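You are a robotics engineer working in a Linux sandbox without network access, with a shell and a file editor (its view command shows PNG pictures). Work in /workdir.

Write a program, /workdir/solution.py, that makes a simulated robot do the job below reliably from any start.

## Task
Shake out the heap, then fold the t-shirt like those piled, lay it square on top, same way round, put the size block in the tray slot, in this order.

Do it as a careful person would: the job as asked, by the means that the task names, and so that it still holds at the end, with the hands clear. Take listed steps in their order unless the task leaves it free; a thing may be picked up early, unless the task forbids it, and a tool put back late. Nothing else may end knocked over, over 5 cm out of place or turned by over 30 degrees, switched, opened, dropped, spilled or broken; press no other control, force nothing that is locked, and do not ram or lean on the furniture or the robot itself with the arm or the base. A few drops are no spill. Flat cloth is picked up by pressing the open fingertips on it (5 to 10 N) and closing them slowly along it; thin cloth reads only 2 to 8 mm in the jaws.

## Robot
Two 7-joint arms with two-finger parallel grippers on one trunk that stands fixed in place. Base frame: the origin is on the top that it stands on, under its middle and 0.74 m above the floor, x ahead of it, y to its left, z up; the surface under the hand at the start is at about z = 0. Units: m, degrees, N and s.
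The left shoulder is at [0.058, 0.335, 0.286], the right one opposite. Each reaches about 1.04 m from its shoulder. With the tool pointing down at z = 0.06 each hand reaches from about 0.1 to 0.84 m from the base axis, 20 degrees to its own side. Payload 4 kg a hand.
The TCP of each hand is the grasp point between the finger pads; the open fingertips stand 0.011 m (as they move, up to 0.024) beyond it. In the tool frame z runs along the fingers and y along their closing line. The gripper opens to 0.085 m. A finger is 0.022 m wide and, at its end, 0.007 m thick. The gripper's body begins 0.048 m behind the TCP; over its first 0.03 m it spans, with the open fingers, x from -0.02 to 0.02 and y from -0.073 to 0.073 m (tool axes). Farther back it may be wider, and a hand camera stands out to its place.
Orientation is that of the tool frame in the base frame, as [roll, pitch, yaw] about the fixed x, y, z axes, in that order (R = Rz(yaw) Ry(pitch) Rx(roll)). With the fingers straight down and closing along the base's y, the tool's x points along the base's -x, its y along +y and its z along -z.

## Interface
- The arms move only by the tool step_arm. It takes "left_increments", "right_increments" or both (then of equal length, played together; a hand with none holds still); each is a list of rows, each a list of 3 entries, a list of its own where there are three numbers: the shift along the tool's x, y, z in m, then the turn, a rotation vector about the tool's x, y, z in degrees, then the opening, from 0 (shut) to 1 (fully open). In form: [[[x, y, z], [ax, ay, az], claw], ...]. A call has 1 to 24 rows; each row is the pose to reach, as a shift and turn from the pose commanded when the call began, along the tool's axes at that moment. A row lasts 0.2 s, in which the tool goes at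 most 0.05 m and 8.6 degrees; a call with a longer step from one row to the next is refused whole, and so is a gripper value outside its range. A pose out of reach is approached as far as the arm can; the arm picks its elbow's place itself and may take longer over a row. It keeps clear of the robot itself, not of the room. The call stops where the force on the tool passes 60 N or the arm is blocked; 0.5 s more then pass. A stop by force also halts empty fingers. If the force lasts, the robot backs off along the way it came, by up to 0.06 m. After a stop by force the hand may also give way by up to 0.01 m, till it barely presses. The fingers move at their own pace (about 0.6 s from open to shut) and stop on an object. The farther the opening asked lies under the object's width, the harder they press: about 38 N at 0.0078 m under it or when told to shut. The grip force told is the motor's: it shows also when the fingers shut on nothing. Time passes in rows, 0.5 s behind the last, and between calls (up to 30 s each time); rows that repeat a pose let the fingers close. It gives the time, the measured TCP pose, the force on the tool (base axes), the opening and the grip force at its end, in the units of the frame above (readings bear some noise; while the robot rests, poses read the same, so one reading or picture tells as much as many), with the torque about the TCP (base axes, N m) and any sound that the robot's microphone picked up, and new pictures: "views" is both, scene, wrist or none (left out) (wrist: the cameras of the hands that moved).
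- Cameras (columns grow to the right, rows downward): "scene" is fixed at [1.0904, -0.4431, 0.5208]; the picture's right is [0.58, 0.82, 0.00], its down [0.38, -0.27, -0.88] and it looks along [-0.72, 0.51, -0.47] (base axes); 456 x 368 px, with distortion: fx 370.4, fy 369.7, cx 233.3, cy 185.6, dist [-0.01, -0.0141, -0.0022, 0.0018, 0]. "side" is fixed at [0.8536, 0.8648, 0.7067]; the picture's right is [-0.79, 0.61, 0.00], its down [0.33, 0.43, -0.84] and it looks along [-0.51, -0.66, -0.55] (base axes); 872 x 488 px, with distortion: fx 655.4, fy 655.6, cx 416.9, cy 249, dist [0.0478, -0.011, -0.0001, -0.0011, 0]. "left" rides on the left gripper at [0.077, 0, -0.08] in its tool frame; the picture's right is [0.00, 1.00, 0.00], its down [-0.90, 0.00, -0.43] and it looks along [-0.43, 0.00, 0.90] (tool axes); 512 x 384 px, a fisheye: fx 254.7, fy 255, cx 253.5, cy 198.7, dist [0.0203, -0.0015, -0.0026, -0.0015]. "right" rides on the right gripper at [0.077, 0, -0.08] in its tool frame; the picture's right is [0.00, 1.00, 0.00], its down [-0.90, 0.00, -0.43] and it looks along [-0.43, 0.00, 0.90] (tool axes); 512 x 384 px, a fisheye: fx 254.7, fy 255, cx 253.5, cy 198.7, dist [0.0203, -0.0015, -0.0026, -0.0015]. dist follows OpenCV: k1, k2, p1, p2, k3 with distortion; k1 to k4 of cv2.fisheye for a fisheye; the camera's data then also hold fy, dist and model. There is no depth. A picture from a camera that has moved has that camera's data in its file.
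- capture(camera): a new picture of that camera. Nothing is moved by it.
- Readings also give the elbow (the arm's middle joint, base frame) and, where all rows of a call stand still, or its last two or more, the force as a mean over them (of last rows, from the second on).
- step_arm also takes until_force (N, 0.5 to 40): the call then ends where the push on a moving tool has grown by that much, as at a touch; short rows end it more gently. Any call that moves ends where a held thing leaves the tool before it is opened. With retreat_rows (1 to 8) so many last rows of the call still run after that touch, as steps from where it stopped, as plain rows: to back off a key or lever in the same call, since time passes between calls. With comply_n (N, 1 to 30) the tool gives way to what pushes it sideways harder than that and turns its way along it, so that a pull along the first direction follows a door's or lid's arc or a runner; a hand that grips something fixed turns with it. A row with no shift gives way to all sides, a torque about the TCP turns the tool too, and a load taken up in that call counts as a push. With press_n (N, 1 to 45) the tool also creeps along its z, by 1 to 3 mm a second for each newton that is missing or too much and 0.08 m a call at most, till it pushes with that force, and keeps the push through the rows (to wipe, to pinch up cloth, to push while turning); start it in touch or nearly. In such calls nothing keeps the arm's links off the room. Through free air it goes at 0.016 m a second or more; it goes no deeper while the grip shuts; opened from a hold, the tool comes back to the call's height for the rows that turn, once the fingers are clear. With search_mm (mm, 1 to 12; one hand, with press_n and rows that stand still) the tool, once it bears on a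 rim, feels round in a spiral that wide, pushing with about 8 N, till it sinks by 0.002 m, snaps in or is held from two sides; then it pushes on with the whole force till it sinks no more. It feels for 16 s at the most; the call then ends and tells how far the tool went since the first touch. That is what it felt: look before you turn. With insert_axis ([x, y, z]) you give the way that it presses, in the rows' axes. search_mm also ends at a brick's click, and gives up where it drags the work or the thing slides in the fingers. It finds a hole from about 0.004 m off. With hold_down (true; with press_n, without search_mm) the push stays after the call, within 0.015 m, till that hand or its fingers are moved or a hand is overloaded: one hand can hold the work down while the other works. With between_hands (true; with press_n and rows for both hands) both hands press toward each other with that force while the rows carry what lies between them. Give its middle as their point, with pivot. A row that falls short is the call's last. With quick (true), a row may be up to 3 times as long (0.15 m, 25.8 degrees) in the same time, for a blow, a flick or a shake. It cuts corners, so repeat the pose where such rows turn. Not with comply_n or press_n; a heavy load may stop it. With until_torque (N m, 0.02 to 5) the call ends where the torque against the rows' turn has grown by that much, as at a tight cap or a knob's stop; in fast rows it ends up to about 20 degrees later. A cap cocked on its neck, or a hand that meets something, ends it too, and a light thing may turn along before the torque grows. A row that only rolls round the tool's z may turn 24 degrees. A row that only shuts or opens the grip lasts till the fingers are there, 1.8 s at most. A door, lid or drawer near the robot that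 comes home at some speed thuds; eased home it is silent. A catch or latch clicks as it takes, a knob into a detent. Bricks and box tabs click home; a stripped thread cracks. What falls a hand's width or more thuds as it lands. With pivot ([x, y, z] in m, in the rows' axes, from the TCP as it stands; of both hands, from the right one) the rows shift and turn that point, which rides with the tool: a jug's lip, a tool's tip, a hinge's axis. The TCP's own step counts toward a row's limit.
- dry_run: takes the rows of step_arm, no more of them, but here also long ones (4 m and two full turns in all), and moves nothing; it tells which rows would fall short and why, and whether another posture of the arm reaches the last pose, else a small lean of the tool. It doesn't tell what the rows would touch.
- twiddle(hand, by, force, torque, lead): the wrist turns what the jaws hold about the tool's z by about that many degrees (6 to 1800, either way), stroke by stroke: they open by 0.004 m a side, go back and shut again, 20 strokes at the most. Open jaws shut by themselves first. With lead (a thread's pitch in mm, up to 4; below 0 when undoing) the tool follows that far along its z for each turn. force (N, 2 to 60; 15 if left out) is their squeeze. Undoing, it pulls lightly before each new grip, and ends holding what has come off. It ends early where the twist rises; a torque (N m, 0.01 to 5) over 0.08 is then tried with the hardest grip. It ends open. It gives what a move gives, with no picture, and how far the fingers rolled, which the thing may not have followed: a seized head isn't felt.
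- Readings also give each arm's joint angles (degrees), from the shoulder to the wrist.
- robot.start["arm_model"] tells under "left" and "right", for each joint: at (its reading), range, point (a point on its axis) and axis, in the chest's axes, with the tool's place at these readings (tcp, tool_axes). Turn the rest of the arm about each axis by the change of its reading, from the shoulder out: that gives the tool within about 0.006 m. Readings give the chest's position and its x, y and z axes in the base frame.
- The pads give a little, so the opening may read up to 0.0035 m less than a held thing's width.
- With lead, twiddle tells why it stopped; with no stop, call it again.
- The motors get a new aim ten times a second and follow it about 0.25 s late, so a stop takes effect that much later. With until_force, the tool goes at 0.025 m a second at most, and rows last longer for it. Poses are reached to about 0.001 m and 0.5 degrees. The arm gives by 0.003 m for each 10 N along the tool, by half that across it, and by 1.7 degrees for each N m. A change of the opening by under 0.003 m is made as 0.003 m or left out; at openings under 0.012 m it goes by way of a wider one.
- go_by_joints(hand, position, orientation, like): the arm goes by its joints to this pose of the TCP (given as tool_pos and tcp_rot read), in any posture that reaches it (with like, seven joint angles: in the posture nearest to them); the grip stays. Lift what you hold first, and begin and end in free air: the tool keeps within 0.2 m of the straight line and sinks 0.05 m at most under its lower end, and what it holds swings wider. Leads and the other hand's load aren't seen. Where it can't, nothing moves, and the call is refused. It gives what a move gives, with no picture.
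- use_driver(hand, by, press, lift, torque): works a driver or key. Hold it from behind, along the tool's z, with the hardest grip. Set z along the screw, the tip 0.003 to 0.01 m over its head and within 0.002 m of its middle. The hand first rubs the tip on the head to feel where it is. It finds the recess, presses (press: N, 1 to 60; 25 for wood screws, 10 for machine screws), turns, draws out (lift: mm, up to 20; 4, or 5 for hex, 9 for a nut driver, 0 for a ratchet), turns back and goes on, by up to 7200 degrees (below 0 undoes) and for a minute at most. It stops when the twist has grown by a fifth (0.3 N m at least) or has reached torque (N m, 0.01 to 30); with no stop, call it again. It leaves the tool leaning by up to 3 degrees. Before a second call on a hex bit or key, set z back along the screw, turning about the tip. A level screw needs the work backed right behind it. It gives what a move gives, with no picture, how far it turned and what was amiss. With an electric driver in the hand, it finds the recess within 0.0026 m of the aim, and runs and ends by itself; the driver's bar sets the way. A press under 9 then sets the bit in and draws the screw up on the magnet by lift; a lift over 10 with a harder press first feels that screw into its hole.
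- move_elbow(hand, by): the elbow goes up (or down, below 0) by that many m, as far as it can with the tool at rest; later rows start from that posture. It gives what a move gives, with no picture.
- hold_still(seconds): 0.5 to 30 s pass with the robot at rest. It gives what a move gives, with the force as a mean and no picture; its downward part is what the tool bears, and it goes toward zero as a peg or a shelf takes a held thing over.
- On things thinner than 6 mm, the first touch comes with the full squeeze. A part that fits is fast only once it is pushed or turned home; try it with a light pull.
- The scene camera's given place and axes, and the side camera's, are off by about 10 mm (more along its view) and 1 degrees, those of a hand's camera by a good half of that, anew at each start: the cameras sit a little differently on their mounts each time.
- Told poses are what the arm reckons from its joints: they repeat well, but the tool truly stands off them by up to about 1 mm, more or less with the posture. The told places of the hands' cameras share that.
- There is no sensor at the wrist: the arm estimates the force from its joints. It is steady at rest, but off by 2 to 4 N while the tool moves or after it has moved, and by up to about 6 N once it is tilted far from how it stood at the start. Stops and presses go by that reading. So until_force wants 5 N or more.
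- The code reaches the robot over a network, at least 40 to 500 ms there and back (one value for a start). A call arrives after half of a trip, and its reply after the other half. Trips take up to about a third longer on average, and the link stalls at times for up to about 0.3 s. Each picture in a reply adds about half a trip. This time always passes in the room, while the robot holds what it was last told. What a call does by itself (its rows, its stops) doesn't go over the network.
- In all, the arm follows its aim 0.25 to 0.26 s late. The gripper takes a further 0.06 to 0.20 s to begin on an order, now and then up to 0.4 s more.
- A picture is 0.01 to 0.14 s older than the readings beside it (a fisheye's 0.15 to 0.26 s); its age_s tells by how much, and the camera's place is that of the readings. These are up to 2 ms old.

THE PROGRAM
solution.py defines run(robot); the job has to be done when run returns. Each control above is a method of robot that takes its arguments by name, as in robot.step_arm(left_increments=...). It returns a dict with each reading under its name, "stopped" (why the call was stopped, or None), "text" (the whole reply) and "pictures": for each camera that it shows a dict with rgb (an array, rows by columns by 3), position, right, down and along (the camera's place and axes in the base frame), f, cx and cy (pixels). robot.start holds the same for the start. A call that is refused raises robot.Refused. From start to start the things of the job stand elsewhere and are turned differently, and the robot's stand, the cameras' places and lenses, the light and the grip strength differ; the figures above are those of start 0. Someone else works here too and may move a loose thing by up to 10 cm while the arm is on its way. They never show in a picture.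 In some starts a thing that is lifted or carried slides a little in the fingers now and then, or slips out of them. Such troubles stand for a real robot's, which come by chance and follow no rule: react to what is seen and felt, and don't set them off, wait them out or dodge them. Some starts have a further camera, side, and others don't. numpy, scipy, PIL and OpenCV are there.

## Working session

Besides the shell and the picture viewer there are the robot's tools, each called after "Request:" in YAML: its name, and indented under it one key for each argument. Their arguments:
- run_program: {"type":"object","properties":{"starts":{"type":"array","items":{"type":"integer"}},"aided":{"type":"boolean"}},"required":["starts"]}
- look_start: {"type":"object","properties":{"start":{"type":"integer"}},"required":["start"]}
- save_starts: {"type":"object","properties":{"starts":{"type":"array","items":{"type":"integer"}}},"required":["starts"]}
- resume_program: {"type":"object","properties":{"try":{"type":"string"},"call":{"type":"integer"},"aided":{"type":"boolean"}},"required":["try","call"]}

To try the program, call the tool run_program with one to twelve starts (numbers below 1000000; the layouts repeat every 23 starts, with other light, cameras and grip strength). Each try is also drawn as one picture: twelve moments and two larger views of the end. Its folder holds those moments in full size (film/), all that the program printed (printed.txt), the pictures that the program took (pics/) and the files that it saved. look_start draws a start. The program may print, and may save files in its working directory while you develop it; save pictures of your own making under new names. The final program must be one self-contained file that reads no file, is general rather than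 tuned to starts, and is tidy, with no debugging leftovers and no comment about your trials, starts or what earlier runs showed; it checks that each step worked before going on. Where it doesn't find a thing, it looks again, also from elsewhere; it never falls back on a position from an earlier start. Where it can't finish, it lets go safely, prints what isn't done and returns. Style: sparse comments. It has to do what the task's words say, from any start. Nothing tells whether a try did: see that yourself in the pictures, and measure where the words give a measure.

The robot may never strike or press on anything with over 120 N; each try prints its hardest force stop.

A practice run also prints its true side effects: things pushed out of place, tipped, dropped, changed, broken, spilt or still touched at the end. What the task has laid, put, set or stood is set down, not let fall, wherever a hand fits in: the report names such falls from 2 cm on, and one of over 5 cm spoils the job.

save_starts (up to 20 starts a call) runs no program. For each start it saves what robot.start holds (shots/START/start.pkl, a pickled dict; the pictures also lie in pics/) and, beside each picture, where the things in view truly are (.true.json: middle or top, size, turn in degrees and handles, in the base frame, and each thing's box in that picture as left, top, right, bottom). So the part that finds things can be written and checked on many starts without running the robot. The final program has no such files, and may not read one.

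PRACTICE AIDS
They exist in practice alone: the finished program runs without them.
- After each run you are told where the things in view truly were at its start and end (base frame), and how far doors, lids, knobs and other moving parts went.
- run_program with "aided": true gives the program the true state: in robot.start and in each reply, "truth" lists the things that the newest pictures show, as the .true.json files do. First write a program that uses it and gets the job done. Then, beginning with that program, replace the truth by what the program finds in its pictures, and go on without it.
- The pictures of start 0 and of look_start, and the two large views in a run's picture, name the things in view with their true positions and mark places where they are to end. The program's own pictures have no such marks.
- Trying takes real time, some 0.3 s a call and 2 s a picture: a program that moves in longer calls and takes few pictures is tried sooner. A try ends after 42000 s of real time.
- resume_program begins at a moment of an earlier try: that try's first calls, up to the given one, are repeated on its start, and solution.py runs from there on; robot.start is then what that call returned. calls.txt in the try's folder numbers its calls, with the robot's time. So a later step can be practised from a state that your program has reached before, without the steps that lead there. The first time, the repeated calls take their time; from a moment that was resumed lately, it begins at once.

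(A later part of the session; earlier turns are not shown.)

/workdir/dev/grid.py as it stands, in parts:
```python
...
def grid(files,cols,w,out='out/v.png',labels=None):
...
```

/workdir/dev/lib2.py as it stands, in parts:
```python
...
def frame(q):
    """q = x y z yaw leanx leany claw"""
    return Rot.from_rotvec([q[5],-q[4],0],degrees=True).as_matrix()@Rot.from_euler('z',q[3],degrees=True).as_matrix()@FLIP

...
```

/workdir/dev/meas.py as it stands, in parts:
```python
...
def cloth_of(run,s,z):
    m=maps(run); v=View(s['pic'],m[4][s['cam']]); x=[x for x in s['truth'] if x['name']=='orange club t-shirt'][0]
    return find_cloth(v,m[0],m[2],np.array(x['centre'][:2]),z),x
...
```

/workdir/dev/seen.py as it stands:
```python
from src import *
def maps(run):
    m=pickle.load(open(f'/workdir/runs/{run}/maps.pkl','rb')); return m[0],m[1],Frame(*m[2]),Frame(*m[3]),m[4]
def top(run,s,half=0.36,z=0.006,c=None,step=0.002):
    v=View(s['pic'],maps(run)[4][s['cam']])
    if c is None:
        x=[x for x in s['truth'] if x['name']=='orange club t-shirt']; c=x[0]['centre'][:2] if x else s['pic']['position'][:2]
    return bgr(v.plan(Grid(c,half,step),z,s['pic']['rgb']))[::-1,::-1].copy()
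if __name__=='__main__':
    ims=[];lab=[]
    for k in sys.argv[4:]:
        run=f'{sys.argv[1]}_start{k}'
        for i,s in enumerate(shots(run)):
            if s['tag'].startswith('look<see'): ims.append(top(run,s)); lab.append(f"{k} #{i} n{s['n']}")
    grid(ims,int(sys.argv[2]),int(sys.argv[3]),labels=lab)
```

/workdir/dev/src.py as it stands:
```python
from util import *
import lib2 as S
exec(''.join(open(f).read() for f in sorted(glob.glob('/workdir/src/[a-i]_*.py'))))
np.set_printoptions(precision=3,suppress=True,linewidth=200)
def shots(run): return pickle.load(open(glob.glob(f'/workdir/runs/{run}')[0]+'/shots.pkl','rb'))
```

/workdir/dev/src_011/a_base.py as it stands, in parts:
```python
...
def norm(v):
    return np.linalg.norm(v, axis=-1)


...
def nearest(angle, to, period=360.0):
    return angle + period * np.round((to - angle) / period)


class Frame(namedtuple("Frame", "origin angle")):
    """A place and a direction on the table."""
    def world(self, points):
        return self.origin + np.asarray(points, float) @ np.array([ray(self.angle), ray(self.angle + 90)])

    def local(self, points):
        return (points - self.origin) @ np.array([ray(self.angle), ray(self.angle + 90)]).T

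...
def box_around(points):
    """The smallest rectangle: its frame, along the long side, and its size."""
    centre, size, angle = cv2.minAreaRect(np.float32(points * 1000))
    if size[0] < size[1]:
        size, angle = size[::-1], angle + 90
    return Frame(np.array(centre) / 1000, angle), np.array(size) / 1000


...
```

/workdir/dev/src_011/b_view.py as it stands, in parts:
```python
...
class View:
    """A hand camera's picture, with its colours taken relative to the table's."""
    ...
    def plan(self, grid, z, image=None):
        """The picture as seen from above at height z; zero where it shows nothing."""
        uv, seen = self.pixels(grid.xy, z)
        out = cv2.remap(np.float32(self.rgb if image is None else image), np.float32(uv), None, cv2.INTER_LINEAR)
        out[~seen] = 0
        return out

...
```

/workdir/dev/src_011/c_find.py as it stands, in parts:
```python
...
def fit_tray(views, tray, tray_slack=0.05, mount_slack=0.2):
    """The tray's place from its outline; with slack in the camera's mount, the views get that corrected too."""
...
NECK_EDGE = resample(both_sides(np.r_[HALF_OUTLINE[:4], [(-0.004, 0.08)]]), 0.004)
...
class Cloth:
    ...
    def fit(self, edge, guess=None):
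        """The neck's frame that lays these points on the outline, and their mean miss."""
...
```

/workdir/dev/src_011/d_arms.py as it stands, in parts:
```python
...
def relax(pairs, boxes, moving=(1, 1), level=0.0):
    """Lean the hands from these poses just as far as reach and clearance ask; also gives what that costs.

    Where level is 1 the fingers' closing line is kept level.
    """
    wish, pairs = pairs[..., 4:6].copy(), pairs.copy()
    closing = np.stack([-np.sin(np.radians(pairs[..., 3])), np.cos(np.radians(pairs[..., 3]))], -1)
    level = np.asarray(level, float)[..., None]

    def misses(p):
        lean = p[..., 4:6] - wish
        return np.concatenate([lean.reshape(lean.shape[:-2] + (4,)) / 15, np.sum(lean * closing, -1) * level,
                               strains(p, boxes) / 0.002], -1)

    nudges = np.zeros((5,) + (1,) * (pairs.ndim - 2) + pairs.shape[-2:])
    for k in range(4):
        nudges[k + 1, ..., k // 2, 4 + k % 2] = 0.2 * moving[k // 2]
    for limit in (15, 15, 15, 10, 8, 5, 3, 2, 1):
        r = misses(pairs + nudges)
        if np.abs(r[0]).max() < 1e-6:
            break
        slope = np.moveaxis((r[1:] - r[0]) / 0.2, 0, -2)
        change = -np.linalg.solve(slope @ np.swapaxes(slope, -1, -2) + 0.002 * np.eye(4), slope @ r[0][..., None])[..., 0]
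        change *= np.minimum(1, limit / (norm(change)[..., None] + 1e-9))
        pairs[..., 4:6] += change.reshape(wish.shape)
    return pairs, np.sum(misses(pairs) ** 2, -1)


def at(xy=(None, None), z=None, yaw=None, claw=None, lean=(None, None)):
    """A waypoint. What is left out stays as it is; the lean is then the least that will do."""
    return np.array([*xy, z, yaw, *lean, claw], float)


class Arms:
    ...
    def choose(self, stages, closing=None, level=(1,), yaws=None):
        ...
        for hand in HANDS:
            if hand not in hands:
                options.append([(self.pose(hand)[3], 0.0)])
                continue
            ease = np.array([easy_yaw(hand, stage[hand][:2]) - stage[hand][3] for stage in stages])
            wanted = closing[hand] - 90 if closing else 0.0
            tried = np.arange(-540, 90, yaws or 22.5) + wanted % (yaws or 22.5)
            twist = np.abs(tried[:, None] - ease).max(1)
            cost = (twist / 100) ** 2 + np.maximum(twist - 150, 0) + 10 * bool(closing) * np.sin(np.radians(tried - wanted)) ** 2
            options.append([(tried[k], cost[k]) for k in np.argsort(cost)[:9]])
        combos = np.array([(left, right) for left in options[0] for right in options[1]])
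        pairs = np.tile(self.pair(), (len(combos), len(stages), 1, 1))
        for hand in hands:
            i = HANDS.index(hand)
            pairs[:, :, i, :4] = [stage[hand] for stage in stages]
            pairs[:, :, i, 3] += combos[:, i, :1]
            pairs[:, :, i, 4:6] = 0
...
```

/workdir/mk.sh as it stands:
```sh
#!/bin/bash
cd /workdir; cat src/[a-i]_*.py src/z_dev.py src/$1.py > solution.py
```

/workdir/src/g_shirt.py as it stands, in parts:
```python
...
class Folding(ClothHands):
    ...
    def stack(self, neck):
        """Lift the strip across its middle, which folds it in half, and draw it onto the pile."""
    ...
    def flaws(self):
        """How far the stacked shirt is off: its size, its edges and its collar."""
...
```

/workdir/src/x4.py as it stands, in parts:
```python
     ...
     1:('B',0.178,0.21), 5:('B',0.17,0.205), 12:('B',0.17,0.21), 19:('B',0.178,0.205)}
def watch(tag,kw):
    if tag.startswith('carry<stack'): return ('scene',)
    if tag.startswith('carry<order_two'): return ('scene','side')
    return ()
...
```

```bash
cd /workdir && for k in 12 7 17 9; do grep -A2 -E "pinch<take \(9|carry<stack" runs/011_start$k/log.txt | grep -E "^ +[lr] " | tail -8 | cut -c1-170; echo; done
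```

```text
       l [0.439, 0.048, 0.005, -238.29, 3.271, -4.914, 0.0] F [0.2, -0.2, 7.0] w 0.0068 j [43, 41, 12, 108, -22, 28, 43]
       r [0.506, -0.062, 0.005, -238.605, -2.884, 4.917, 0.0] F [-0.9, 0.7, 6.5] w 0.0072 j [7, 54, -36, 89, 32, 47, -112]
       l [0.437, 0.05, 0.276, -238.211, 1.958, -3.728, 0.0] F [0.9, -1.0, -0.7] w 0.0065 j [49, 20, 20, 84, -9, 74, 30]
       r [0.506, -0.062, 0.275, -238.679, -2.973, 3.927, 0.0] F [-1.1, 0.2, 1.7] w 0.0068 j [5, 37, -46, 66, 21, 86, -104]
       l [0.357, -0.428, 0.278, -265.503, 9.324, -26.73, 0.0] F [-2.5, -0.6, -1.6] w 0.0061 j [70, 55, 11, 27, -12, 71, 20]
       r [0.371, -0.561, 0.281, -266.0, -0.193, -0.114, 0.0] F [0.3, -0.5, 0.1] w 0.0068 j [-64, 15, -34, 93, 9, 75, -58]
       l [0.624, -0.412, 0.071, -267.479, 23.68, -32.864, 0.0] F [-1.4, 3.4, -0.7] w 0.0061 j [54, 76, 8, 26, -12, 38, 40]
       r [0.632, -0.544, 0.071, -268.034, 2.126, -3.73, 0.0] F [-1.6, -2.6, -1.4] w 0.0068 j [-30, 52, -24, 70, 25, 60, -85]

       l [0.393, 0.041, 0.004, -238.295, 3.343, -5.222, 0.0] F [-1.3, -1.2, 9.9] w 0.0084 j [35, 39, -6, 114, 5, 21, 14]
       r [0.461, -0.064, 0.004, -238.305, -2.963, 4.987, 0.0] F [-1.8, -1.0, 10.0] w 0.006 j [18, 46, -18, 99, 12, 37, -99]
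       l [0.391, 0.044, 0.275, -238.391, 2.738, -4.069, 0.0] F [0.1, -1.4, -1.3] w 0.0045 j [32, 15, -11, 91, 2, 70, 16]
       r [0.462, -0.067, 0.273, -238.443, -4.022, 4.454, 0.0] F [-0.6, 0.6, -1.8] w 0.006 j [15, 27, -23, 76, 4, 80, -95]
       l [0.321, -0.4, 0.28, -266.664, 5.361, -21.745, 0.0] F [0.5, -0.3, -0.4] w 0.0045 j [66, 55, -16, 26, 12, 78, 14]
       r [0.329, -0.53, 0.279, -266.7, -0.1, -0.006, 0.0] F [-0.9, 1.0, -0.5] w 0.0051 j [-33, 5, 4, 102, 0, 73, -49]
       l [0.553, -0.385, 0.072, -266.711, 14.619, -24.038, 0.0] F [0.1, -1.0, -1.7] w 0.0045 j [52, 73, -15, 26, 14, 54, 28]
       r [0.562, -0.513, 0.071, -266.4, -0.106, 0.094, 0.0] F [-1.5, 0.8, 0.6] w 0.0051 j [-20, 43, 0, 85, 0, 53, -66]

       l [0.426, 0.179, 0.005, -58.389, 3.419, -5.176, 0.0] F [2.0, 1.4, 8.2] w 0.0059 j [51, 43, 47, 123, -65, 38, -79]
       r [0.489, 0.075, 0.004, -81.102, -0.195, 1.893, 0.0] F [-1.4, 0.1, 10.9] w 0.0068 j [16, 70, -61, 74, 60, 68, 20]
       l [0.424, 0.181, 0.276, -58.529, 3.934, -0.876, 0.0] F [1.2, -1.2, 0.4] w 0.0059 j [82, 21, 81, 99, -23, 74, -118]
       r [0.49, 0.072, 0.274, -81.377, -3.862, 0.123, 0.0] F [-1.1, 1.8, -0.6] w 0.0065 j [24, 55, -67, 42, 47, 104, 35]
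       l [0.406, -0.115, 0.279, -92.345, 1.653, -3.571, 0.0] F [0.3, 0.1, 1.0] w 0.0059 j [79, 40, 59, 64, -36, 89, -116]
       r [0.402, -0.242, 0.28, -115.07, -1.804, 2.279, 0.0] F [-0.5, 2.6, -0.7] w 0.0065 j [-44, 32, -88, 97, 29, 83, 18]
       l [0.639, -0.127, 0.072, -93.207, -3.23, -13.845, 0.0] F [0.1, 0.9, 1.8] w 0.0059 j [41, 72, 43, 28, -55, 85, -108]
       r [0.632, -0.254, 0.07, -116.154, -24.014, 1.733, 0.0] F [-1.6, 3.0, 0.0] w 0.0065 j [-3, 78, -57, 25, 46, 110, 45]

       l [0.476, 0.206, 0.005, -59.476, 4.929, -7.774, 0.0] F [0.2, -1.5, 10.8] w 0.0072 j [38, 43, 38, 117, -62, 37, -76]
       r [0.533, 0.114, 0.005, -81.916, -0.548, 5.982, 0.0] F [-2.9, 2.4, 10.0] w 0.0076 j [31, 61, -22, 62, 18, 56, 47]
       l [0.475, 0.209, 0.275, -59.223, 3.951, -2.537, 0.0] F [0.9, -2.0, -0.7] w 0.0065 j [62, 22, 67, 93, -24, 75, -112]
       r [0.534, 0.112, 0.27, -81.901, -4.366, 5.948, 0.0] F [-1.7, 0.8, -0.5] w 0.0072 j [34, 54, -25, 25, 13, 101, 52]
       l [0.153, -0.011, 0.279, -128.431, 0.984, -6.148, 0.0] F [-0.7, -0.5, -0.2] w 0.0065 j [108, 2, 35, 106, -2, 66, -123]
       r [0.086, -0.101, 0.278, -150.795, -0.156, 5.408, 0.0] F [-0.2, 1.7, -0.3] w 0.0067 j [31, -18, -35, 119, -13, 72, -32]
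       l [0.365, -0.174, 0.072, -129.361, 0.971, -5.587, 0.0] F [-1.8, -0.9, 0.1] w 0.0065 j [76, 48, 34, 80, -33, 56, -85]
       r [0.293, -0.264, 0.072, -151.614, -0.384, 5.133, 0.0] F [-1.5, 2.4, 0.7] w 0.0067 j [9, 15, 1, 141, -13, 24, 32]
```

```bash
cd /workdir && python - <<'E'
p='src/d_arms.py'; s=open(p).read()
old=s[s.index("    for limit in (15, 15, 15, 10"):s.index("def at(")]
new='''    best, least = pairs.copy(), np.full(pairs.shape[:-2], np.inf)
    for limit in (15, 15, 15, 10, 8, 5, 3, 2, 1, 0.5, 0):
        r = misses(pairs + nudges)
        cost = np.sum(r[0] ** 2, -1)
        best, least = np.where((cost < least)[..., None, None], pairs, best), np.minimum(cost, least)
        if least.max() < 1e-9:
            break
        slope = np.moveaxis((r[1:] - r[0]) / 0.2, 0, -2)
        change = -np.linalg.solve(slope @ np.swapaxes(slope, -1, -2) + 0.002 * np.eye(4), slope @ r[0][..., None])[..., 0]
        change *= np.minimum(1, limit / (norm(change)[..., None] + 1e-9))
        pairs[..., 4:6] += change.reshape(wish.shape)
    return best, least


'''
s=s.replace(old,new).replace("np.maximum(twist - 150, 0)","np.maximum(twist - 150, 0) ** 2 / 50")
open(p,'w').write(s)
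p='src/x4.py'; s=open(p).read()
a=s.index('VAR='); b=s.index('def watch')
s=s[:a]+'''VAR={17:('A',0.174,0.025,20), 2:('A',0.174,0.047,0), 7:('A',0.174,0.036,0), 9:('A',0.174,0.036,25), 15:('A',0.16,0.028,0), 12:('A',0.162,0.03,20),
     22:('A',0.174,0.025,35), 13:('A',0.18,0.045,25),
     1:('B',0.178,0.21), 5:('B',0.17,0.205), 0:('B',0.17,0.21), 19:('B',0.178,0.205)}
'''+s[b:]
open(p,'w').write(s)
E
./mk.sh x4 && (python dev/dry.py 0 2 7 9 15 17 & python dev/dry.py 22 13 1 5 12 19; wait) | grep -v -E "^(0|done)$"; python dev/dry.py 12 >/dev/null; grep -A2 -E "pinch<take \(9|carry<stack|take_off|put_down" /tmp/dry/log.txt | grep -v "^--" | tail -26 | cut -c1-100
```

```text
22 robot s 122 cpu 4 0(0) 0(0) 0(0) [0.40 0.29 18] 5(0,0) [0.42 0.23 -60] 0(0,0) 2(4,4) 0(0)
13 robot s 103 cpu 3 0(0) 0(0) 1(0) [0.44 0.07 18] 5(0,0) [0.46 0.00 -60] 1(0,0) 5(3,2)
1 robot s 104 cpu 4 0(0) 0(0) 1(0) [0.44 0.24 18] 5(0,0) [0.42 0.21 -20] 1(0,0) 8(12,9)
5 robot s 102 cpu 3 0(0) 0(0) 1(0) [0.44 0.26 18] 5(0,0) [0.44 0.22 -20] 1(0,0) 8(19,16)
12 robot s 121 cpu 3 0(0) 0(0) 0(0) [0.44 0.05 18] 2(0,0) [0.46 0.00 -60] 1(0,0) 5(5,7) 0(0)
19 robot s 101 cpu 2 0(0) 0(0) 1(0) [0.45 0.12 18] 3(0,0) [0.44 0.15 -20] 2(0,0) 2(7,2)
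0 robot s 100 cpu 4 0(0) 0(0) 1(0) [0.40 0.17 18] 4(0,0) [0.44 0.17 -20] 2(0,0) 4(11,6)
2 robot s 105 cpu 4 0(0) 0(0) 1(0) [0.39 0.18 18] 4(0,0) [0.46 0.14 -60] 1(0,0) 3(3,3)
7 robot s 104 cpu 4 0(0) 0(0) 0(0) [0.42 0.05 18] 2(0,0) [0.42 0.00 -60] 1(0,0) 10(1,1)
9 robot s 105 cpu 4 0(0) 0(0) 0(0) [0.47 0.15 18] 4(0,0) [0.51 0.15 -60] 1(0,0) 4(11,7)
15 robot s 122 cpu 4 0(0) 0(0) 1(0) [0.45 0.12 18] 3(0,0) [0.50 0.10 -60] 1(0,0) 3(6,5) 0(1)
17 robot s 104 cpu 4 0(0) 0(0) 1(0) [0.39 0.18 18] 4(0,0) [0.44 0.14 -60] 1(0,0) 2(4,4)
[52|89.4|3]  pinch<take (9) {'press_n': 9}  
       l [0.424, 0.054, 0.009, -240.101, 2.729, -4.746, 0.0] F [0.0, 0.0, 0.0] w 0.006 j [-12, 19, 0
       r [0.489, -0.058, 0.009, -240.101, -3.415, 5.939, 0.0] F [0.0, 0.0, 0.0] w 0.006 j [4, 18, 0,
[53|91.8|3]  carry<stack (8)   
       l [0.423, 0.056, 0.275, -240.101, 9.971, -17.337, 0.0] F [0.0, 0.0, 0.0] w 0.006 j [-12, 19, 
       r [0.49, -0.06, 0.275, -240.101, -9.971, 17.337, 0.0] F [0.0, 0.0, 0.0] w 0.006 j [4, 18, 0, 
[55|95.2|3]  carry<stack (13)   
       l [0.38, -0.427, 0.275, -266.353, 5.551, -29.678, 0.0] F [0.0, 0.0, 0.0] w 0.006 j [-12, 19, 
       r [0.389, -0.56, 0.275, -266.353, -1.267, 19.96, 0.0] F [0.0, 0.0, 0.0] w 0.006 j [4, 18, 0, 
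[57|98.4|3]  carry<stack (12)   
       l [0.609, -0.412, 0.071, -266.362, 16.488, -36.772, 0.0] F [0.0, 0.0, 0.0] w 0.006 j [-12, 19
       r [0.617, -0.545, 0.071, -266.362, -1.267, 19.96, 0.0] F [0.0, 0.0, 0.0] w 0.006 j [4, 18, 0,
[66|108.8|3]  pinch<take (9) {'press_n': 7}  
       r [0.558, -0.482, 0.06, -266.367, -0.0, -0.0, 0.0] F [0.0, 0.0, 0.0] w 0.006 j [4, 18, 0, 63,
[67|110.0|3]  take_off<go (2)   
       r [0.558, -0.482, 0.15, -266.367, -0.0, -0.0, 0.0] F [0.0, 0.0, 0.0] w 0.006 j [4, 18, 0, 63,
[68|111.8|3]  release<put_down (5)   
       l [0.36, 0.68, 0.408, -150.0, 0.0, -0.0, 0.4] F [0.0, 0.0, 0.0] w 0.034 j [-12, 19, 0, 62, 0,
[69|114.6|3]  put_down<take_off (10) {'quick': True}  
       l [0.36, 0.68, 0.36, -150.0, 0.0, -0.0, 1.0] F [0.0, 0.0, 0.0] w 0.085 j [-12, 19, 0, 62, 0, 
       r [0.33, -0.0, 0.45, -266.367, 0.183, 0.224, 0.0] F [0.0, 0.0, 0.0] w 0.006 j [4, 18, 0, 63, 
[70|117.4|3]  put_down<take_off (10)   
       r [0.5, 0.05, 0.05, -266.367, -0.0, -0.0, 0.0] F [0.0, 0.0, 0.0] w 0.006 j [4, 18, 0, 63, 0, 
[71|119.2|3]  release<put_down (5)   
       r [0.5, 0.05, 0.135, -266.367, -0.0, -0.0, 0.7] F [0.0, 0.0, 0.0] w 0.0595 j [4, 18, 0, 63, 0
[72|121.2|3]  look<see (6) {'quick': True}  
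```

```bash
cd /workdir && cat > dev/chk.py <<'E'
from meas import *
import sys
for k in sys.argv[2:]:
    run=f'{sys.argv[1]}_start{k}'; sh=shots(run); m=maps(run)
    n0=[s['n'] for s in sh if 'fold_sides' in s['tag']][0]
    s=[s for s in sh if s['tag'].startswith('look<see') and s['n']>n0][0]
    c,x=cloth_of(run,s,0.008); box,size=box_around(c.points)
    g=Frame(np.array(x['neck'][:2])+(0.005,-0.008),nearest(box.angle,210,180)+3)
    neck,miss=c.fit(NECK_EDGE[np.abs(NECK_EDGE[:,1])<0.066],g)
    print(k,size,'miss %.4f'%miss,'off',box.local(neck.origin),'err',neck.local(np.array(x['neck'][:2])))
    s=[s for s in sh if s['cam']=='right'][-1]
    class C:
        tray,pile=m[2],m[3]
        def look(c,*a): return View(s['pic'],m[4]['right'])
        def refresh_tray(c,v): t=fit_tray([v],c.tray); print('   tray',t and c.tray.local(t.origin)); c.tray=t or c.tray
    F=Folding.__new__(Folding); F.cell=C(); r=F.flaws(); print('   ',*r[:4],np.round(r[4],4))
E
python dev/chk.py 011 1 2 7 9 12 13 15 17 19 22
```

```text
1 [0.442 0.181] miss 0.0008 off [-0.203  0.009] err [0.002 0.003]
   tray [-0. -0.]
    [-0.136 -0.104] [0.105 0.11 ] [0.241 0.215] 0.853878046608361 [ 0.023  0.023 -0.   ]
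2 [0.439 0.177] miss 0.0009 off [-0.205  0.011] err [ 0.003 -0.002]
   tray [-0.    -0.001]
    [-0.128 -0.111] [0.108 0.104] [0.236 0.215] 0.8492462971901095 [ 0.019 -0.    -0.001]
7 [0.444 0.172] miss 0.0011 off [-0.205  0.012] err [ 0.003 -0.006]
   tray [-0.  0.]
    [-0.123 -0.111] [0.105 0.107] [0.228 0.218] 0.8471038266946346 [ 0.021  0.004 -0.001]
9 [0.436 0.173] miss 0.0011 off [-0.204  0.008] err [ 0.004 -0.002]
   tray [-0. -0.]
    [-0.131 -0.117] [0.105 0.106] [0.235 0.223] 0.8149752742110189 [ 0.     0.019 -0.   ]
12 [0.44  0.185] miss 0.0008 off [-0.206  0.017] err [0.005 0.   ]
   tray [0. 0.]
    [-0.13  -0.108] [0.11  0.106] [0.239 0.215] 0.8809391477680716 [ 0.022 -0.001 -0.002]
13 [0.425 0.194] miss 0.0008 off [-0.201  0.02 ] err [0.005 0.003]
   tray [-0. -0.]
    [-0.137 -0.107] [0.102 0.117] [0.24  0.224] 0.8534270422598834 [ 0.013 -0.002 -0.   ]
15 [0.432 0.193] miss 0.0009 off [-0.203  0.008] err [ 0.002 -0.   ]
   tray [0. 0.]
    [-0.125 -0.113] [0.111 0.103] [0.235 0.216] 0.8679976959817768 [-0.     0.022 -0.001]
17 [0.44  0.183] miss 0.0008 off [-0.205  0.02 ] err [ 0.001 -0.002]
   tray [-0.  0.]
    [-0.13  -0.105] [0.104 0.11 ] [0.234 0.216] 0.8651335173826772 [ 0.021  0.001 -0.   ]
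19 [0.44  0.177] miss 0.0010 off [-0.206  0.004] err [ 0.003 -0.001]
   tray [-0. -0.]
    [-0.126 -0.096] [0.104 0.11 ] [0.23  0.207] 0.8706388088088927 [0.017 0.02  0.001]
22 [0.438 0.175] miss 0.0009 off [-0.206  0.013] err [ 0.003 -0.002]
   tray [ 0.    -0.001]
    [-0.119 -0.123] [0.118 0.132] [0.237 0.254] 0.7942284369720827 [ 0.005  0.001 -0.001]
```

Request:
run_program:
  starts: [0,1,2,5,7,9,12,13,15,17,19,22]
  aided: true

```text
start 0: the program ran to its end; ended at 221 s after 103 calls; force stops 0; side effects: none; picture: runs/012_start0/film.png
truly, at the start (base frame, m): orange club t-shirt middle [0.277, 0.545, 0.034], its own corners (two of the hem, then the upper outer ends) [[0.254, 0.48, 0.002], [0.273, 0.532, 0.001], [0.375, 0.54, 0.001], [0.18, 0.517, 0.005]], the middle of its top edge [0.313, 0.63, 0.002], 21% lying open; size block middle [0.3, -0.134, 0.011], turned -12.0 degrees; tray slot top [0.703, -0.209, 0.004], turned 89.0 degrees; folded orange club t-shirt middle [0.54, -0.203, 0.035], turned 90.0 degrees; folded orange club t-shirt middle [0.546, -0.208, 0.014], turned 87.0 degrees; shirt tray middle [0.569, -0.206, 0.007], turned 89.0 degrees
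truly, at the end (base frame, m): orange club t-shirt middle [0.552, -0.202, 0.06], its own corners (two of the hem, then the upper outer ends) [[0.48, -0.208, 0.047], [0.486, -0.164, 0.047], [0.552, -0.217, 0.067], [0.531, -0.221, 0.047]], the middle of its top edge [0.431, -0.201, 0.047], 29% lying open; size block middle [0.706, -0.209, 0.015], turned 89.0 degrees; tray slot top [0.703, -0.209, 0.004], turned 89.0 degrees; folded orange club t-shirt middle [0.54, -0.203, 0.035], turned 90.0 degrees; shirt tray middle [0.569, -0.206, 0.007], turned 89.0 degrees; folded orange club t-shirt middle [0.546, -0.208, 0.014], turned 87.0 degrees
(array([-0.108, -0.114]), array([0.128, 0.102]), array([0.236, 0.216]), np.float64(0.8391793519033738), [np.float32(0.0098904045), np.float32(0.01328281), np.float32(2.5365967e-05)])
done

start 1: the program ran to its end; ended at 252 s after 105 calls; force stops 0; side effects: none; picture: runs/012_start1/film.png
truly, at the start (base frame, m): orange club t-shirt middle [0.186, 0.61, 0.034], its own corners (two of the hem, then the upper outer ends) [[0.182, 0.541, 0.002], [0.186, 0.596, 0.001], [0.281, 0.632, 0.001], [0.101, 0.555, 0.005]], the middle of its top edge [0.197, 0.701, 0.002], 21% lying open; size block middle [0.302, -0.176, 0.011], turned 18.0 degrees; tray slot top [0.678, -0.126, 0.004], turned 100.0 degrees; folded orange club t-shirt middle [0.517, -0.151, 0.035], turned 101.0 degrees; folded orange club t-shirt middle [0.524, -0.155, 0.014], turned 99.0 degrees
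truly, at the end (base frame, m): orange club t-shirt middle [0.521, -0.147, 0.059], its own corners (two of the hem, then the upper outer ends) [[0.447, -0.182, 0.048], [0.467, -0.104, 0.052], [0.525, -0.156, 0.061], [0.48, -0.134, 0.052]], the middle of its top edge [0.402, -0.163, 0.046], 30% lying open; size block middle [0.68, -0.124, 0.015], turned 100.0 degrees; tray slot top [0.678, -0.126, 0.004], turned 100.0 degrees; folded orange club t-shirt middle [0.517, -0.151, 0.035], turned 101.0 degrees; shirt tray middle [0.547, -0.149, 0.007], turned 100.0 degrees; folded orange club t-shirt middle [0.524, -0.155, 0.014], turned 99.0 degrees
(array([-0.108, -0.103]), array([0.122, 0.1  ]), array([0.23 , 0.203]), np.float64(0.9232055210098069), [np.float32(0.014984497), np.float32(0.0137224905), np.float32(-0.0013884305)])
done

start 2: the program ran to its end; ended at 232 s after 98 calls; force stops 0; side effects: none; picture: runs/012_start2/film.png
truly, at the start (base frame, m): orange club t-shirt middle [0.262, 0.543, 0.034], its own corners (two of the hem, then the upper outer ends) [[0.27, 0.474, 0.002], [0.264, 0.53, 0.001], [0.352, 0.582, 0.001], [0.188, 0.475, 0.005]], the middle of its top edge [0.257, 0.635, 0.002], 20% lying open; size block middle [0.325, -0.16, 0.011], turned 84.0 degrees; tray slot top [0.685, -0.224, 0.004], turned 83.0 degrees; folded orange club t-shirt middle [0.523, -0.201, 0.035], turned 84.0 degrees; folded orange club t-shirt middle [0.529, -0.207, 0.014], turned 82.0 degrees; shirt tray middle [0.553, -0.208, 0.007], turned 83.0 degrees
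truly, at the end (base frame, m): orange club t-shirt middle [0.544, -0.202, 0.061], its own corners (two of the hem, then the upper outer ends) [[0.487, -0.242, 0.049], [0.47, -0.159, 0.054], [0.488, -0.233, 0.053], [0.48, -0.162, 0.066]], the middle of its top edge [0.423, -0.203, 0.047], 29% lying open; size block middle [0.684, -0.223, 0.015], turned 83.0 degrees; tray slot top [0.685, -0.224, 0.004], turned 83.0 degrees; folded orange club t-shirt middle [0.524, -0.201, 0.035], turned 84.0 degrees; shirt tray middle [0.553, -0.208, 0.007], turned 83.0 degrees; folded orange club t-shirt middle [0.529, -0.207, 0.014], turned 82.0 degrees; green cloth middle [0.277, -0.35, 0.021], its own corners [[0.242, -0.266, 0.023], [0.369, -0.306, 0.003], [0.309, -0.326, 0.043], [0.184, -0.337, 0.001]], 30% lying open
(array([-0.128, -0.097]), array([0.115, 0.105]), array([0.243, 0.202]), np.float64(0.8701209939279215), [np.float32(-0.0005884284), np.float32(0.02055244), np.float32(0.0030376862)])
done

start 5: the program ran to its end; ended at 260 s after 117 calls; force stops 0; side effects: none; picture: runs/012_start5/film.png
truly, at the start (base frame, m): orange club t-shirt middle [0.203, 0.603, 0.034], its own corners (two of the hem, then the upper outer ends) [[0.19, 0.535, 0.002], [0.201, 0.59, 0.001], [0.301, 0.613, 0.001], [0.111, 0.56, 0.005]], the middle of its top edge [0.226, 0.692, 0.002], 21% lying open; size block middle [0.332, -0.14, 0.011], turned -91.0 degrees; tray slot top [0.687, -0.132, 0.004], turned 94.0 degrees; folded orange club t-shirt middle [0.524, -0.14, 0.035], turned 95.0 degrees; folded orange club t-shirt middle [0.53, -0.145, 0.014], turned 92.0 degrees; shirt tray middle [0.554, -0.141, 0.007], turned 94.0 degrees
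truly, at the end (base frame, m): orange club t-shirt middle [0.531, -0.146, 0.058], its own corners (two of the hem, then the upper outer ends) [[0.448, -0.175, 0.047], [0.448, -0.13, 0.056], [0.547, -0.166, 0.061], [0.507, -0.126, 0.046]], the middle of its top edge [0.412, -0.143, 0.047], 29% lying open; size block middle [0.687, -0.132, 0.015], turned -86.0 degrees; tray slot top [0.687, -0.132, 0.004], turned 94.0 degrees; folded orange club t-shirt middle [0.524, -0.14, 0.035], turned 95.0 degrees; shirt tray middle [0.554, -0.141, 0.007], turned 94.0 degrees; folded orange club t-shirt middle [0.53, -0.145, 0.014], turned 92.0 degrees
(array([-0.106, -0.096]), array([0.124, 0.113]), array([0.23 , 0.209]), np.float64(0.8783406843327793), [np.float32(0.014026455), np.float32(0.008927349), np.float32(-0.00081202097)])
done

start 7: the program ran to its end; ended at 233 s after 96 calls; force stops 0; side effects: none; picture: runs/012_start7/film.png
truly, at the start (base frame, m): orange club t-shirt middle [0.241, 0.311, 0.034], its own corners (two of the hem, then the upper outer ends) [[0.245, 0.242, 0.002], [0.243, 0.298, 0.001], [0.334, 0.344, 0.001], [0.163, 0.248, 0.005]], the middle of its top edge [0.242, 0.403, 0.002], 21% lying open; size block middle [0.247, -0.489, 0.011], turned 22.0 degrees; tray slot top [0.615, -0.452, 0.004], turned 92.0 degrees; green cloth middle [0.227, -0.65, 0.021], its own corners [[0.192, -0.566, 0.023], [0.319, -0.606, 0.003], [0.259, -0.626, 0.043], [0.134, -0.637, 0.001]], 30% lying open; folded orange club t-shirt middle [0.452, -0.456, 0.035], turned 94.0 degrees; folded orange club t-shirt middle [0.458, -0.461, 0.014], turned 91.0 degrees; shirt tray middle [0.482, -0.458, 0.007], turned 92.0 degrees
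truly, at the end (base frame, m): orange club t-shirt middle [0.472, -0.454, 0.061], its own corners (two of the hem, then the upper outer ends) [[0.38, -0.53, 0.05], [0.375, -0.445, 0.053], [0.426, -0.468, 0.058], [0.43, -0.417, 0.072]], the middle of its top edge [0.363, -0.448, 0.047], 26% lying open; size block middle [0.616, -0.453, 0.015], turned -87.0 degrees; tray slot top [0.615, -0.452, 0.004], turned 92.0 degrees; folded orange club t-shirt middle [0.452, -0.456, 0.035], turned 94.0 degrees; shirt tray middle [0.482, -0.458, 0.007], turned 92.0 degrees; folded orange club t-shirt middle [0.458, -0.461, 0.014], turned 91.0 degrees
(array([-0.122, -0.094]), array([0.103, 0.096]), array([0.225, 0.19 ]), np.float64(0.9019093713299863), [np.float32(0.021484418), np.float32(-0.002056244), np.float32(-0.0008809699)])
done

start 9: the program ran to its end; ended at 266 s after 118 calls; force stops 0; side effects: none; picture: runs/012_start9/film.png
truly, at the start (base frame, m): orange club t-shirt middle [0.56, 0.573, 0.034], its own corners (two of the hem, then the upper outer ends) [[0.519, 0.517, 0.002], [0.553, 0.561, 0.001], [0.653, 0.539, 0.001], [0.459, 0.574, 0.005]], the middle of its top edge [0.619, 0.643, 0.002], 21% lying open; size block middle [0.087, -0.055, 0.011], turned 45.0 degrees; tray slot top [0.371, -0.261, 0.004], turned 50.0 degrees; folded orange club t-shirt middle [0.247, -0.154, 0.035], turned 52.0 degrees; folded orange club t-shirt middle [0.249, -0.163, 0.014], turned 49.0 degrees; shirt tray middle [0.268, -0.176, 0.007], turned 50.0 degrees
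truly, at the end (base frame, m): orange club t-shirt middle [0.258, -0.166, 0.06], its own corners (two of the hem, then the upper outer ends) [[0.16, -0.146, 0.052], [0.215, -0.083, 0.052], [0.22, -0.151, 0.058], [0.254, -0.093, 0.074]], the middle of its top edge [0.173, -0.089, 0.047], 27% lying open; size block middle [0.372, -0.262, 0.015], turned 51.0 degrees; tray slot top [0.371, -0.261, 0.004], turned 50.0 degrees; folded orange club t-shirt middle [0.248, -0.154, 0.035], turned 52.0 degrees; shirt tray middle [0.268, -0.176, 0.007], turned 50.0 degrees; folded orange club t-shirt middle [0.249, -0.163, 0.014], turned 49.0 degrees; green cloth middle [-0.051, -0.161, 0.021], its own corners [[-0.017, -0.076, 0.023], [0.044, -0.194, 0.003], [-0.012, -0.166, 0.043], [-0.108, -0.086, 0.001]], 30% lying open
(array([-0.116, -0.089]), array([0.115, 0.099]), array([0.23 , 0.188]), np.float64(0.882864302826424), [np.float32(0.015804654), np.float32(0.02047183), np.float32(-0.002889554)])
done

start 12: the program ran to its end; ended at 265 s after 93 calls; force stops 0; side effects: none; picture: runs/012_start12/film.png
truly, at the start (base frame, m): orange club t-shirt middle [0.305, 0.288, 0.034], its own corners (two of the hem, then the upper outer ends) [[0.305, 0.218, 0.002], [0.306, 0.274, 0.001], [0.398, 0.316, 0.001], [0.223, 0.227, 0.005]], the middle of its top edge [0.309, 0.379, 0.002], 21% lying open; size block middle [0.317, -0.425, 0.011], turned 71.0 degrees; tray slot top [0.685, -0.483, 0.004], turned 92.0 degrees; folded orange club t-shirt middle [0.522, -0.485, 0.035], turned 93.0 degrees; folded orange club t-shirt middle [0.528, -0.49, 0.014], turned 90.0 degrees; shirt tray middle [0.552, -0.487, 0.007], turned 92.0 degrees
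truly, at the end (base frame, m): orange club t-shirt middle [0.488, 0.046, 0.03], its own corners (two of the hem, then the upper outer ends) [[0.392, 0.012, 0.008], [0.413, 0.04, 0.011], [0.503, 0.033, 0.016], [0.45, 0.102, 0.02]], the middle of its top edge [0.446, 0.054, 0.018], 18% lying open; size block middle [0.317, -0.425, 0.011], turned 71.0 degrees; tray slot top [0.685, -0.483, 0.004], turned 92.0 degrees; folded orange club t-shirt middle [0.524, -0.484, 0.035], turned 93.0 degrees; folded orange club t-shirt middle [0.529, -0.49, 0.014], turned 90.0 degrees; shirt tray middle [0.552, -0.487, 0.007], turned 92.0 degrees; green cloth middle [0.277, -0.65, 0.021], its own corners [[0.242, -0.566, 0.023], [0.369, -0.606, 0.003], [0.309, -0.626, 0.043], [0.184, -0.637, 0.001]], 30% lying open
truly, parts that move: flat brown box right lid wing turns from 90 (shut) to 0 (open) degrees: 0 at the start, 0 to 0 on the way, 0 at the end; flat brown box right side turns from 90 (shut) to 0 (open) degrees: 0 at the start, 0 to 0 on the way, 0 at the end
(array([-0.12 , -0.084]), array([0.116, 0.086]), array([0.236, 0.17 ]), np.float64(0.9123792648873065), [np.float32(0.010225757), np.float32(0.021872118), np.float32(-0.0007421265)])
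done

start 13: the program ran to its end; ended at 247 s after 94 calls; force stops 0; side effects: none; picture: runs/012_start13/film.png
truly, at the start (base frame, m): orange club t-shirt middle [0.315, 0.38, 0.034], its own corners (two of the hem, then the upper outer ends) [[0.338, 0.315, 0.002], [0.32, 0.368, 0.001], [0.394, 0.438, 0.001], [0.258, 0.296, 0.005]], the middle of its top edge [0.289, 0.468, 0.002], 21% lying open; size block middle [0.299, -0.366, 0.011], turned 147.0 degrees; tray slot top [0.674, -0.344, 0.004], turned 90.0 degrees; folded orange club t-shirt middle [0.511, -0.342, 0.035], turned 92.0 degrees; folded orange club t-shirt middle [0.517, -0.348, 0.014], turned 89.0 degrees; shirt tray middle [0.541, -0.345, 0.007], turned 90.0 degrees
truly, at the end (base frame, m): orange club t-shirt middle [0.532, -0.342, 0.063], its own corners (two of the hem, then the upper outer ends) [[0.455, -0.362, 0.051], [0.441, -0.345, 0.054], [0.511, -0.367, 0.058], [0.479, -0.292, 0.067]], the middle of its top edge [0.424, -0.341, 0.047], 26% lying open; size block middle [0.676, -0.346, 0.015], turned 91.0 degrees; tray slot top [0.674, -0.344, 0.004], turned 90.0 degrees; folded orange club t-shirt middle [0.511, -0.342, 0.035], turned 92.0 degrees; shirt tray middle [0.541, -0.345, 0.007], turned 90.0 degrees; folded orange club t-shirt middle [0.517, -0.348, 0.014], turned 89.0 degrees
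(array([-0.118, -0.089]), array([0.11 , 0.088]), array([0.228, 0.177]), np.float64(0.9023570329225333), [np.float32(0.005870752), np.float32(0.02313785), np.float32(0.0008588565)])
done

start 15: the program ran to its end; ended at 228 s after 93 calls; force stops 0; side effects: none; picture: runs/012_start15/film.png
truly, at the start (base frame, m): orange club t-shirt middle [0.629, 0.521, 0.034], its own corners (two of the hem, then the upper outer ends) [[0.584, 0.469, 0.002], [0.621, 0.511, 0.001], [0.718, 0.48, 0.001], [0.528, 0.53, 0.005]], the middle of its top edge [0.693, 0.586, 0.002], 21% lying open; size block middle [0.093, -0.069, 0.011], turned -110.0 degrees; tray slot top [0.362, -0.316, 0.004], turned 46.0 degrees; folded orange club t-shirt middle [0.247, -0.199, 0.035], turned 47.0 degrees; folded orange club t-shirt middle [0.248, -0.208, 0.014], turned 44.0 degrees; shirt tray middle [0.267, -0.222, 0.007], turned 46.0 degrees
truly, at the end (base frame, m): orange club t-shirt middle [0.491, 0.295, 0.031], its own corners (two of the hem, then the upper outer ends) [[0.389, 0.304, 0.002], [0.453, 0.328, 0.001], [0.463, 0.296, 0.033], [0.529, 0.357, 0.029]], the middle of its top edge [0.472, 0.315, 0.018], 19% lying open; size block middle [0.093, -0.069, 0.011], turned -110.0 degrees; tray slot top [0.362, -0.316, 0.004], turned 46.0 degrees; folded orange club t-shirt middle [0.248, -0.2, 0.035], turned 47.0 degrees; shirt tray middle [0.267, -0.222, 0.007], turned 46.0 degrees; folded orange club t-shirt middle [0.248, -0.208, 0.014], turned 44.0 degrees
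(array([-0.12 , -0.093]), array([0.11, 0.1 ]), array([0.23 , 0.193]), np.float64(0.8817514049339049), [np.float32(-4.3383887e-05), np.float32(0.013958726), np.float32(-0.00042421845)])
done

start 17: the program ran to its end; ended at 218 s after 96 calls; force stops 0; side effects: none; picture: runs/012_start17/film.png
truly, at the start (base frame, m): orange club t-shirt middle [0.292, 0.557, 0.034], its own corners (two of the hem, then the upper outer ends) [[0.302, 0.489, 0.002], [0.295, 0.544, 0.001], [0.38, 0.599, 0.001], [0.22, 0.486, 0.005]], the middle of its top edge [0.283, 0.648, 0.002], 21% lying open; size block middle [0.3, -0.187, 0.011], turned -56.0 degrees; tray slot top [0.695, -0.196, 0.004], turned 87.0 degrees; folded orange club t-shirt middle [0.532, -0.183, 0.035], turned 88.0 degrees; folded orange club t-shirt middle [0.538, -0.189, 0.014], turned 85.0 degrees
truly, at the end (base frame, m): orange club t-shirt middle [0.545, -0.183, 0.059], its own corners (two of the hem, then the upper outer ends) [[0.449, -0.217, 0.06], [0.459, -0.163, 0.057], [0.505, -0.186, 0.051], [0.497, -0.13, 0.064]], the middle of its top edge [0.432, -0.165, 0.047], 26% lying open; size block middle [0.696, -0.197, 0.015], turned 86.0 degrees; tray slot top [0.695, -0.196, 0.004], turned 87.0 degrees; folded orange club t-shirt middle [0.532, -0.183, 0.035], turned 88.0 degrees; shirt tray middle [0.562, -0.188, 0.007], turned 87.0 degrees; folded orange club t-shirt middle [0.538, -0.189, 0.014], turned 85.0 degrees
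(array([-0.114, -0.093]), array([0.117, 0.091]), array([0.231, 0.184]), np.float64(0.9047835969420179), [np.float32(0.013471809), np.float32(0.02244916), np.float32(-0.0021913648)])
done

start 19: the program ran to its end; ended at 223 s after 103 calls; force stops 0; side effects: none; picture: runs/012_start19/film.png
truly, at the start (base frame, m): orange club t-shirt middle [0.601, 0.476, 0.034], its own corners (two of the hem, then the upper outer ends) [[0.562, 0.419, 0.002], [0.594, 0.465, 0.001], [0.694, 0.446, 0.001], [0.5, 0.474, 0.005]], the middle of its top edge [0.658, 0.548, 0.002], 21% lying open; size block middle [0.116, -0.049, 0.011], turned -173.0 degrees; tray slot top [0.378, -0.313, 0.004], turned 49.0 degrees; folded orange club t-shirt middle [0.257, -0.203, 0.035], turned 50.0 degrees; folded orange club t-shirt middle [0.258, -0.211, 0.014], turned 47.0 degrees; shirt tray middle [0.277, -0.225, 0.007], turned 49.0 degrees
truly, at the end (base frame, m): orange club t-shirt middle [0.264, -0.205, 0.059], its own corners (two of the hem, then the upper outer ends) [[0.182, -0.16, 0.047], [0.218, -0.113, 0.048], [0.226, -0.225, 0.058], [0.265, -0.171, 0.052]], the middle of its top edge [0.184, -0.129, 0.051], 28% lying open; size block middle [0.377, -0.313, 0.015], turned -131.0 degrees; tray slot top [0.378, -0.313, 0.004], turned 49.0 degrees; folded orange club t-shirt middle [0.257, -0.203, 0.035], turned 50.0 degrees; shirt tray middle [0.277, -0.225, 0.007], turned 49.0 degrees; folded orange club t-shirt middle [0.258, -0.211, 0.014], turned 48.0 degrees
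(array([-0.114, -0.102]), array([0.121, 0.098]), array([0.235, 0.199]), np.float64(0.9088492548449552), [np.float32(0.0023928408), np.float32(0.009323723), np.float32(-0.0004222804)])
done

start 22: the program ran to its end; ended at 266 s after 93 calls; force stops 0; side effects: none; picture: runs/012_start22/film.png
truly, at the start (base frame, m): orange club t-shirt middle [0.24, 0.625, 0.034], its own corners (two of the hem, then the upper outer ends) [[0.263, 0.56, 0.002], [0.245, 0.613, 0.001], [0.319, 0.683, 0.001], [0.182, 0.542, 0.005]], the middle of its top edge [0.215, 0.713, 0.002], 21% lying open; size block middle [0.254, -0.059, 0.011], turned -41.0 degrees; tray slot top [0.635, -0.102, 0.004], turned 93.0 degrees; folded orange club t-shirt middle [0.472, -0.106, 0.035], turned 94.0 degrees; folded orange club t-shirt middle [0.478, -0.111, 0.014], turned 91.0 degrees; shirt tray middle [0.502, -0.108, 0.007], turned 93.0 degrees
truly, at the end (base frame, m): orange club t-shirt middle [0.493, 0.35, 0.028], its own corners (two of the hem, then the upper outer ends) [[0.38, 0.288, 0.008], [0.39, 0.37, 0.009], [0.513, 0.339, 0.025], [0.467, 0.404, 0.04]], the middle of its top edge [0.459, 0.362, 0.026], 20% lying open; size block middle [0.254, -0.059, 0.011], turned -41.0 degrees; tray slot top [0.635, -0.102, 0.004], turned 93.0 degrees; green cloth middle [0.227, -0.3, 0.021], its own corners [[0.192, -0.216, 0.023], [0.319, -0.256, 0.003], [0.259, -0.276, 0.043], [0.134, -0.287, 0.001]], 30% lying open
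(array([-0.117, -0.087]), array([0.109, 0.094]), array([0.226, 0.181]), np.float64(0.913938043054522), [np.float32(-0.0020054455), np.float32(0.025372999), np.float32(-0.0010155282)])
done
```

```bash
cd /workdir && cat > dev/stk.py <<'E'
from seen import *
import sys
def aligned(run,s,frame,half=(0.16,0.14),z=0.058,step=0.0008,raw=True):
    v=View(s['pic'],maps(run)[4][s['cam']])
    a=np.arange(-half[0],half[0],step); b=np.arange(-half[1],half[1],step)
    class G: xy=frame.world(np.stack(np.meshgrid(a,b,indexing='ij'),-1))
    im=bgr(v.plan(G,z,s['pic']['rgb'])).copy()
    im=np.clip(im*(220/np.percentile(im[...,2],90)),0,255).astype(np.uint8)
    px=lambda p:(int((p[1]+half[1])/step),int((p[0]+half[0])/step))
    return im,px,v
def truthpile(s,run):
    for q in shots(run):
        x=[t for t in q['truth'] if t['name'].startswith('folded') and t['centre'][2]>0.03]
        if x: return x[0]
if __name__=='__main__':
    ims=[];lab=[]
    for k in sys.argv[2:]:
        run=f'{sys.argv[1]}_start{k}'; sh=shots(run)
        for s in [s for s in sh if s['tag'].startswith('look<flaws') or s['tag'].startswith('look<is_neat')]:
            pile=maps(run)[3]; t=truthpile(s,run); P=Frame(np.array(t['centre'][:2]),pile.angle)
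            im,px,v=aligned(run,s,P)
            cv2.rectangle(im,px((-0.1145,-0.0945)),px((0.1145,0.0945)),(255,255,255),1); cv2.line(im,px((0.06,0)),px((0.15,0)),(255,255,255),1)
            x=[x for x in s['truth'] if x['name']=='orange club t-shirt'][0]
            print(k,'top',x['top_z'],x['lies_open'],'corners',np.round(np.c_[P.local(np.array(x['corners'])[:,:2]),np.array(x['corners'])[:,2]]*1000).astype(int).tolist(),'own',np.round(np.c_[P.local(np.array(x['own_corners'])[:,:2]),np.array(x['own_corners'])[:,2]]*1000).astype(int).tolist(),'neck',np.round(P.local(np.array(x['neck'][:2]))*1000))
            ims.append(im); lab.append(k)
    grid(ims,6,320,labels=lab)
E
python dev/stk.py 012 17 22 9 13 12 7 2 15 0 1 5 19; grep -H "\] strip" runs/012_*/log.txt | sed 's/.*012_//'; grep -H -E "TROUBLE|stopped|left the" runs/012_*/log.txt | cut -c1-250
```

```text
17 top 0.079 0.26 corners [[98, -88, 61], [91, 90, 56], [-101, 87, 64], [-113, -83, 66]] own [[82, 37, 60], [74, -18, 57], [27, 4, 51], [37, -52, 64]] neck [101. -15.]
22 top 0.086 0.26 corners [[-111, -76, 68], [88, -82, 54], [93, 93, 55], [-104, 92, 63]] own [[59, 20, 52], [55, -22, 57], [29, -11, 65], [25, -51, 76]] neck [92.  4.]
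9 top 0.08 0.27 corners [[-105, -80, 74], [104, -74, 55], [88, 88, 54], [-109, 85, 64]] own [[73, 47, 52], [69, -36, 52], [23, 14, 58], [32, -52, 74]] neck [98. -5.]
13 top 0.086 0.25 corners [[-111, -83, 72], [93, -82, 55], [92, 85, 54], [-104, 87, 69]] own [[56, 17, 51], [70, 0, 54], [1, 25, 58], [30, -51, 67]] neck [86. -5.]
12 top 0.09 0.25 corners [[-116, -76, 56], [93, -80, 50], [98, 79, 55], [-110, 81, 68]] own [[56, 7, 55], [53, -9, 52], [30, -14, 66], [34, -58, 67]] neck [97. -5.]
7 top 0.082 0.26 corners [[-120, -78, 65], [83, -93, 48], [83, 89, 66], [-117, 78, 73]] own [[78, 69, 50], [76, -17, 53], [27, 11, 58], [19, -41, 72]] neck [ 88. -15.]
2 top 0.081 0.29 corners [[92, -93, 49], [91, 99, 54], [-127, 80, 69], [-112, -95, 65]] own [[32, 44, 49], [57, -37, 54], [32, 35, 53], [47, -35, 66]] neck [99. 12.]
15 top 0.082 0.27 corners [[-112, -77, 67], [92, -89, 64], [93, 87, 55], [-117, 74, 64]] own [[78, 46, 55], [73, -59, 53], [23, 17, 51], [12, -55, 66]] neck [96. -1.]
0 top 0.088 0.29 corners [[-104, -108, 54], [91, -84, 73], [94, 87, 65], [-105, 96, 81]] own [[60, 4, 47], [53, -40, 47], [-12, 14, 67], [9, 18, 47]] neck [109.  -4.]
1 top 0.09 0.3 corners [[-109, -92, 73], [90, -102, 62], [113, 94, 53], [-99, 90, 69]] own [[75, 15, 48], [39, -57, 52], [-7, 7, 61], [32, -25, 52]] neck [115. -13.]
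5 top 0.091 0.29 corners [[-105, -86, 80], [119, -59, 62], [108, 98, 45], [-82, 109, 60]] own [[79, 28, 47], [75, -17, 56], [-20, 28, 61], [16, -16, 46]] neck [112.  -8.]
19 top 0.091 0.28 corners [[-108, -89, 71], [102, -93, 62], [96, 96, 54], [-107, 66, 81]] own [[85, 14, 47], [87, -45, 48], [10, 37, 58], [15, -29, 52]] neck [103. -11.]
start12/log.txt:[67|190.9|4717] strip [0.436 0.173] 0.0011213635441311833 [-0.205 -0.007]
start13/log.txt:[65|188.0|4735] strip [0.438 0.185] 0.0009590421204883116 [-0.207 -0.005]
start15/log.txt:[67|172.6|4451] strip [0.432 0.173] 0.000890129517939639 [-0.206 -0.008]
start17/log.txt:[67|162.9|4500] strip [0.439 0.177] 0.0010781706468864934 [-0.206  0.001]
start2/log.txt:[67|170.0|4305] strip [0.437 0.179] 0.0009491422285433641 [-0.206 -0.007]
start22/log.txt:[67|200.8|5403] strip [0.436 0.18 ] 0.0008355851558998243 [-0.205  0.   ]
start7/log.txt:[67|172.3|5086] strip [0.442 0.179] 0.0008427748070396423 [-0.206 -0.001]
start9/log.txt:[89|215.9|6766] strip [0.436 0.174] 0.0009808180302073978 [-0.205  0.001]
runs/012_start13/log.txt:[90|240.8|6473]  set_down<<module> (2) {'until_force': 6} stopped in row 2 (right hand): the force on the tool changed by as much as was asked; the commanded pose now lies on the row's line, as far along as t 
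runs/012_start19/log.txt:[99|217.7|6310]  set_down<<module> (2) {'until_force': 6} stopped in row 2 (right hand): the force on the tool changed by as much as was asked; the commanded pose now lies on the row's line, as far along as t 
runs/012_start2/log.txt:[94|225.9|6216]  set_down<<module> (2) {'until_force': 6} stopped in row 2 (right hand): the force on the tool changed by as much as was asked; the commanded pose now lies on the row's line, as far along as t 
runs/012_start5/log.txt:[96|226.2|6416]  set_down<<module> (13)  stopped in row 4 (right hand): the held thing left the tool; the commanded pose is now the measured one 
runs/012_start7/log.txt:[92|227.4|6853]  set_down<<module> (2) {'until_force': 6} stopped in row 2 (right hand): the force on the tool changed by as much as was asked; the commanded pose now lies on the row's line, as far along as t 
runs/012_start9/log.txt:[114|260.7|7775]  set_down<<module> (2) {'until_force': 6} stopped in row 2 (right hand): the force on the tool changed by as much as was asked; the commanded pose now lies on the row's line, as far along as t 
```

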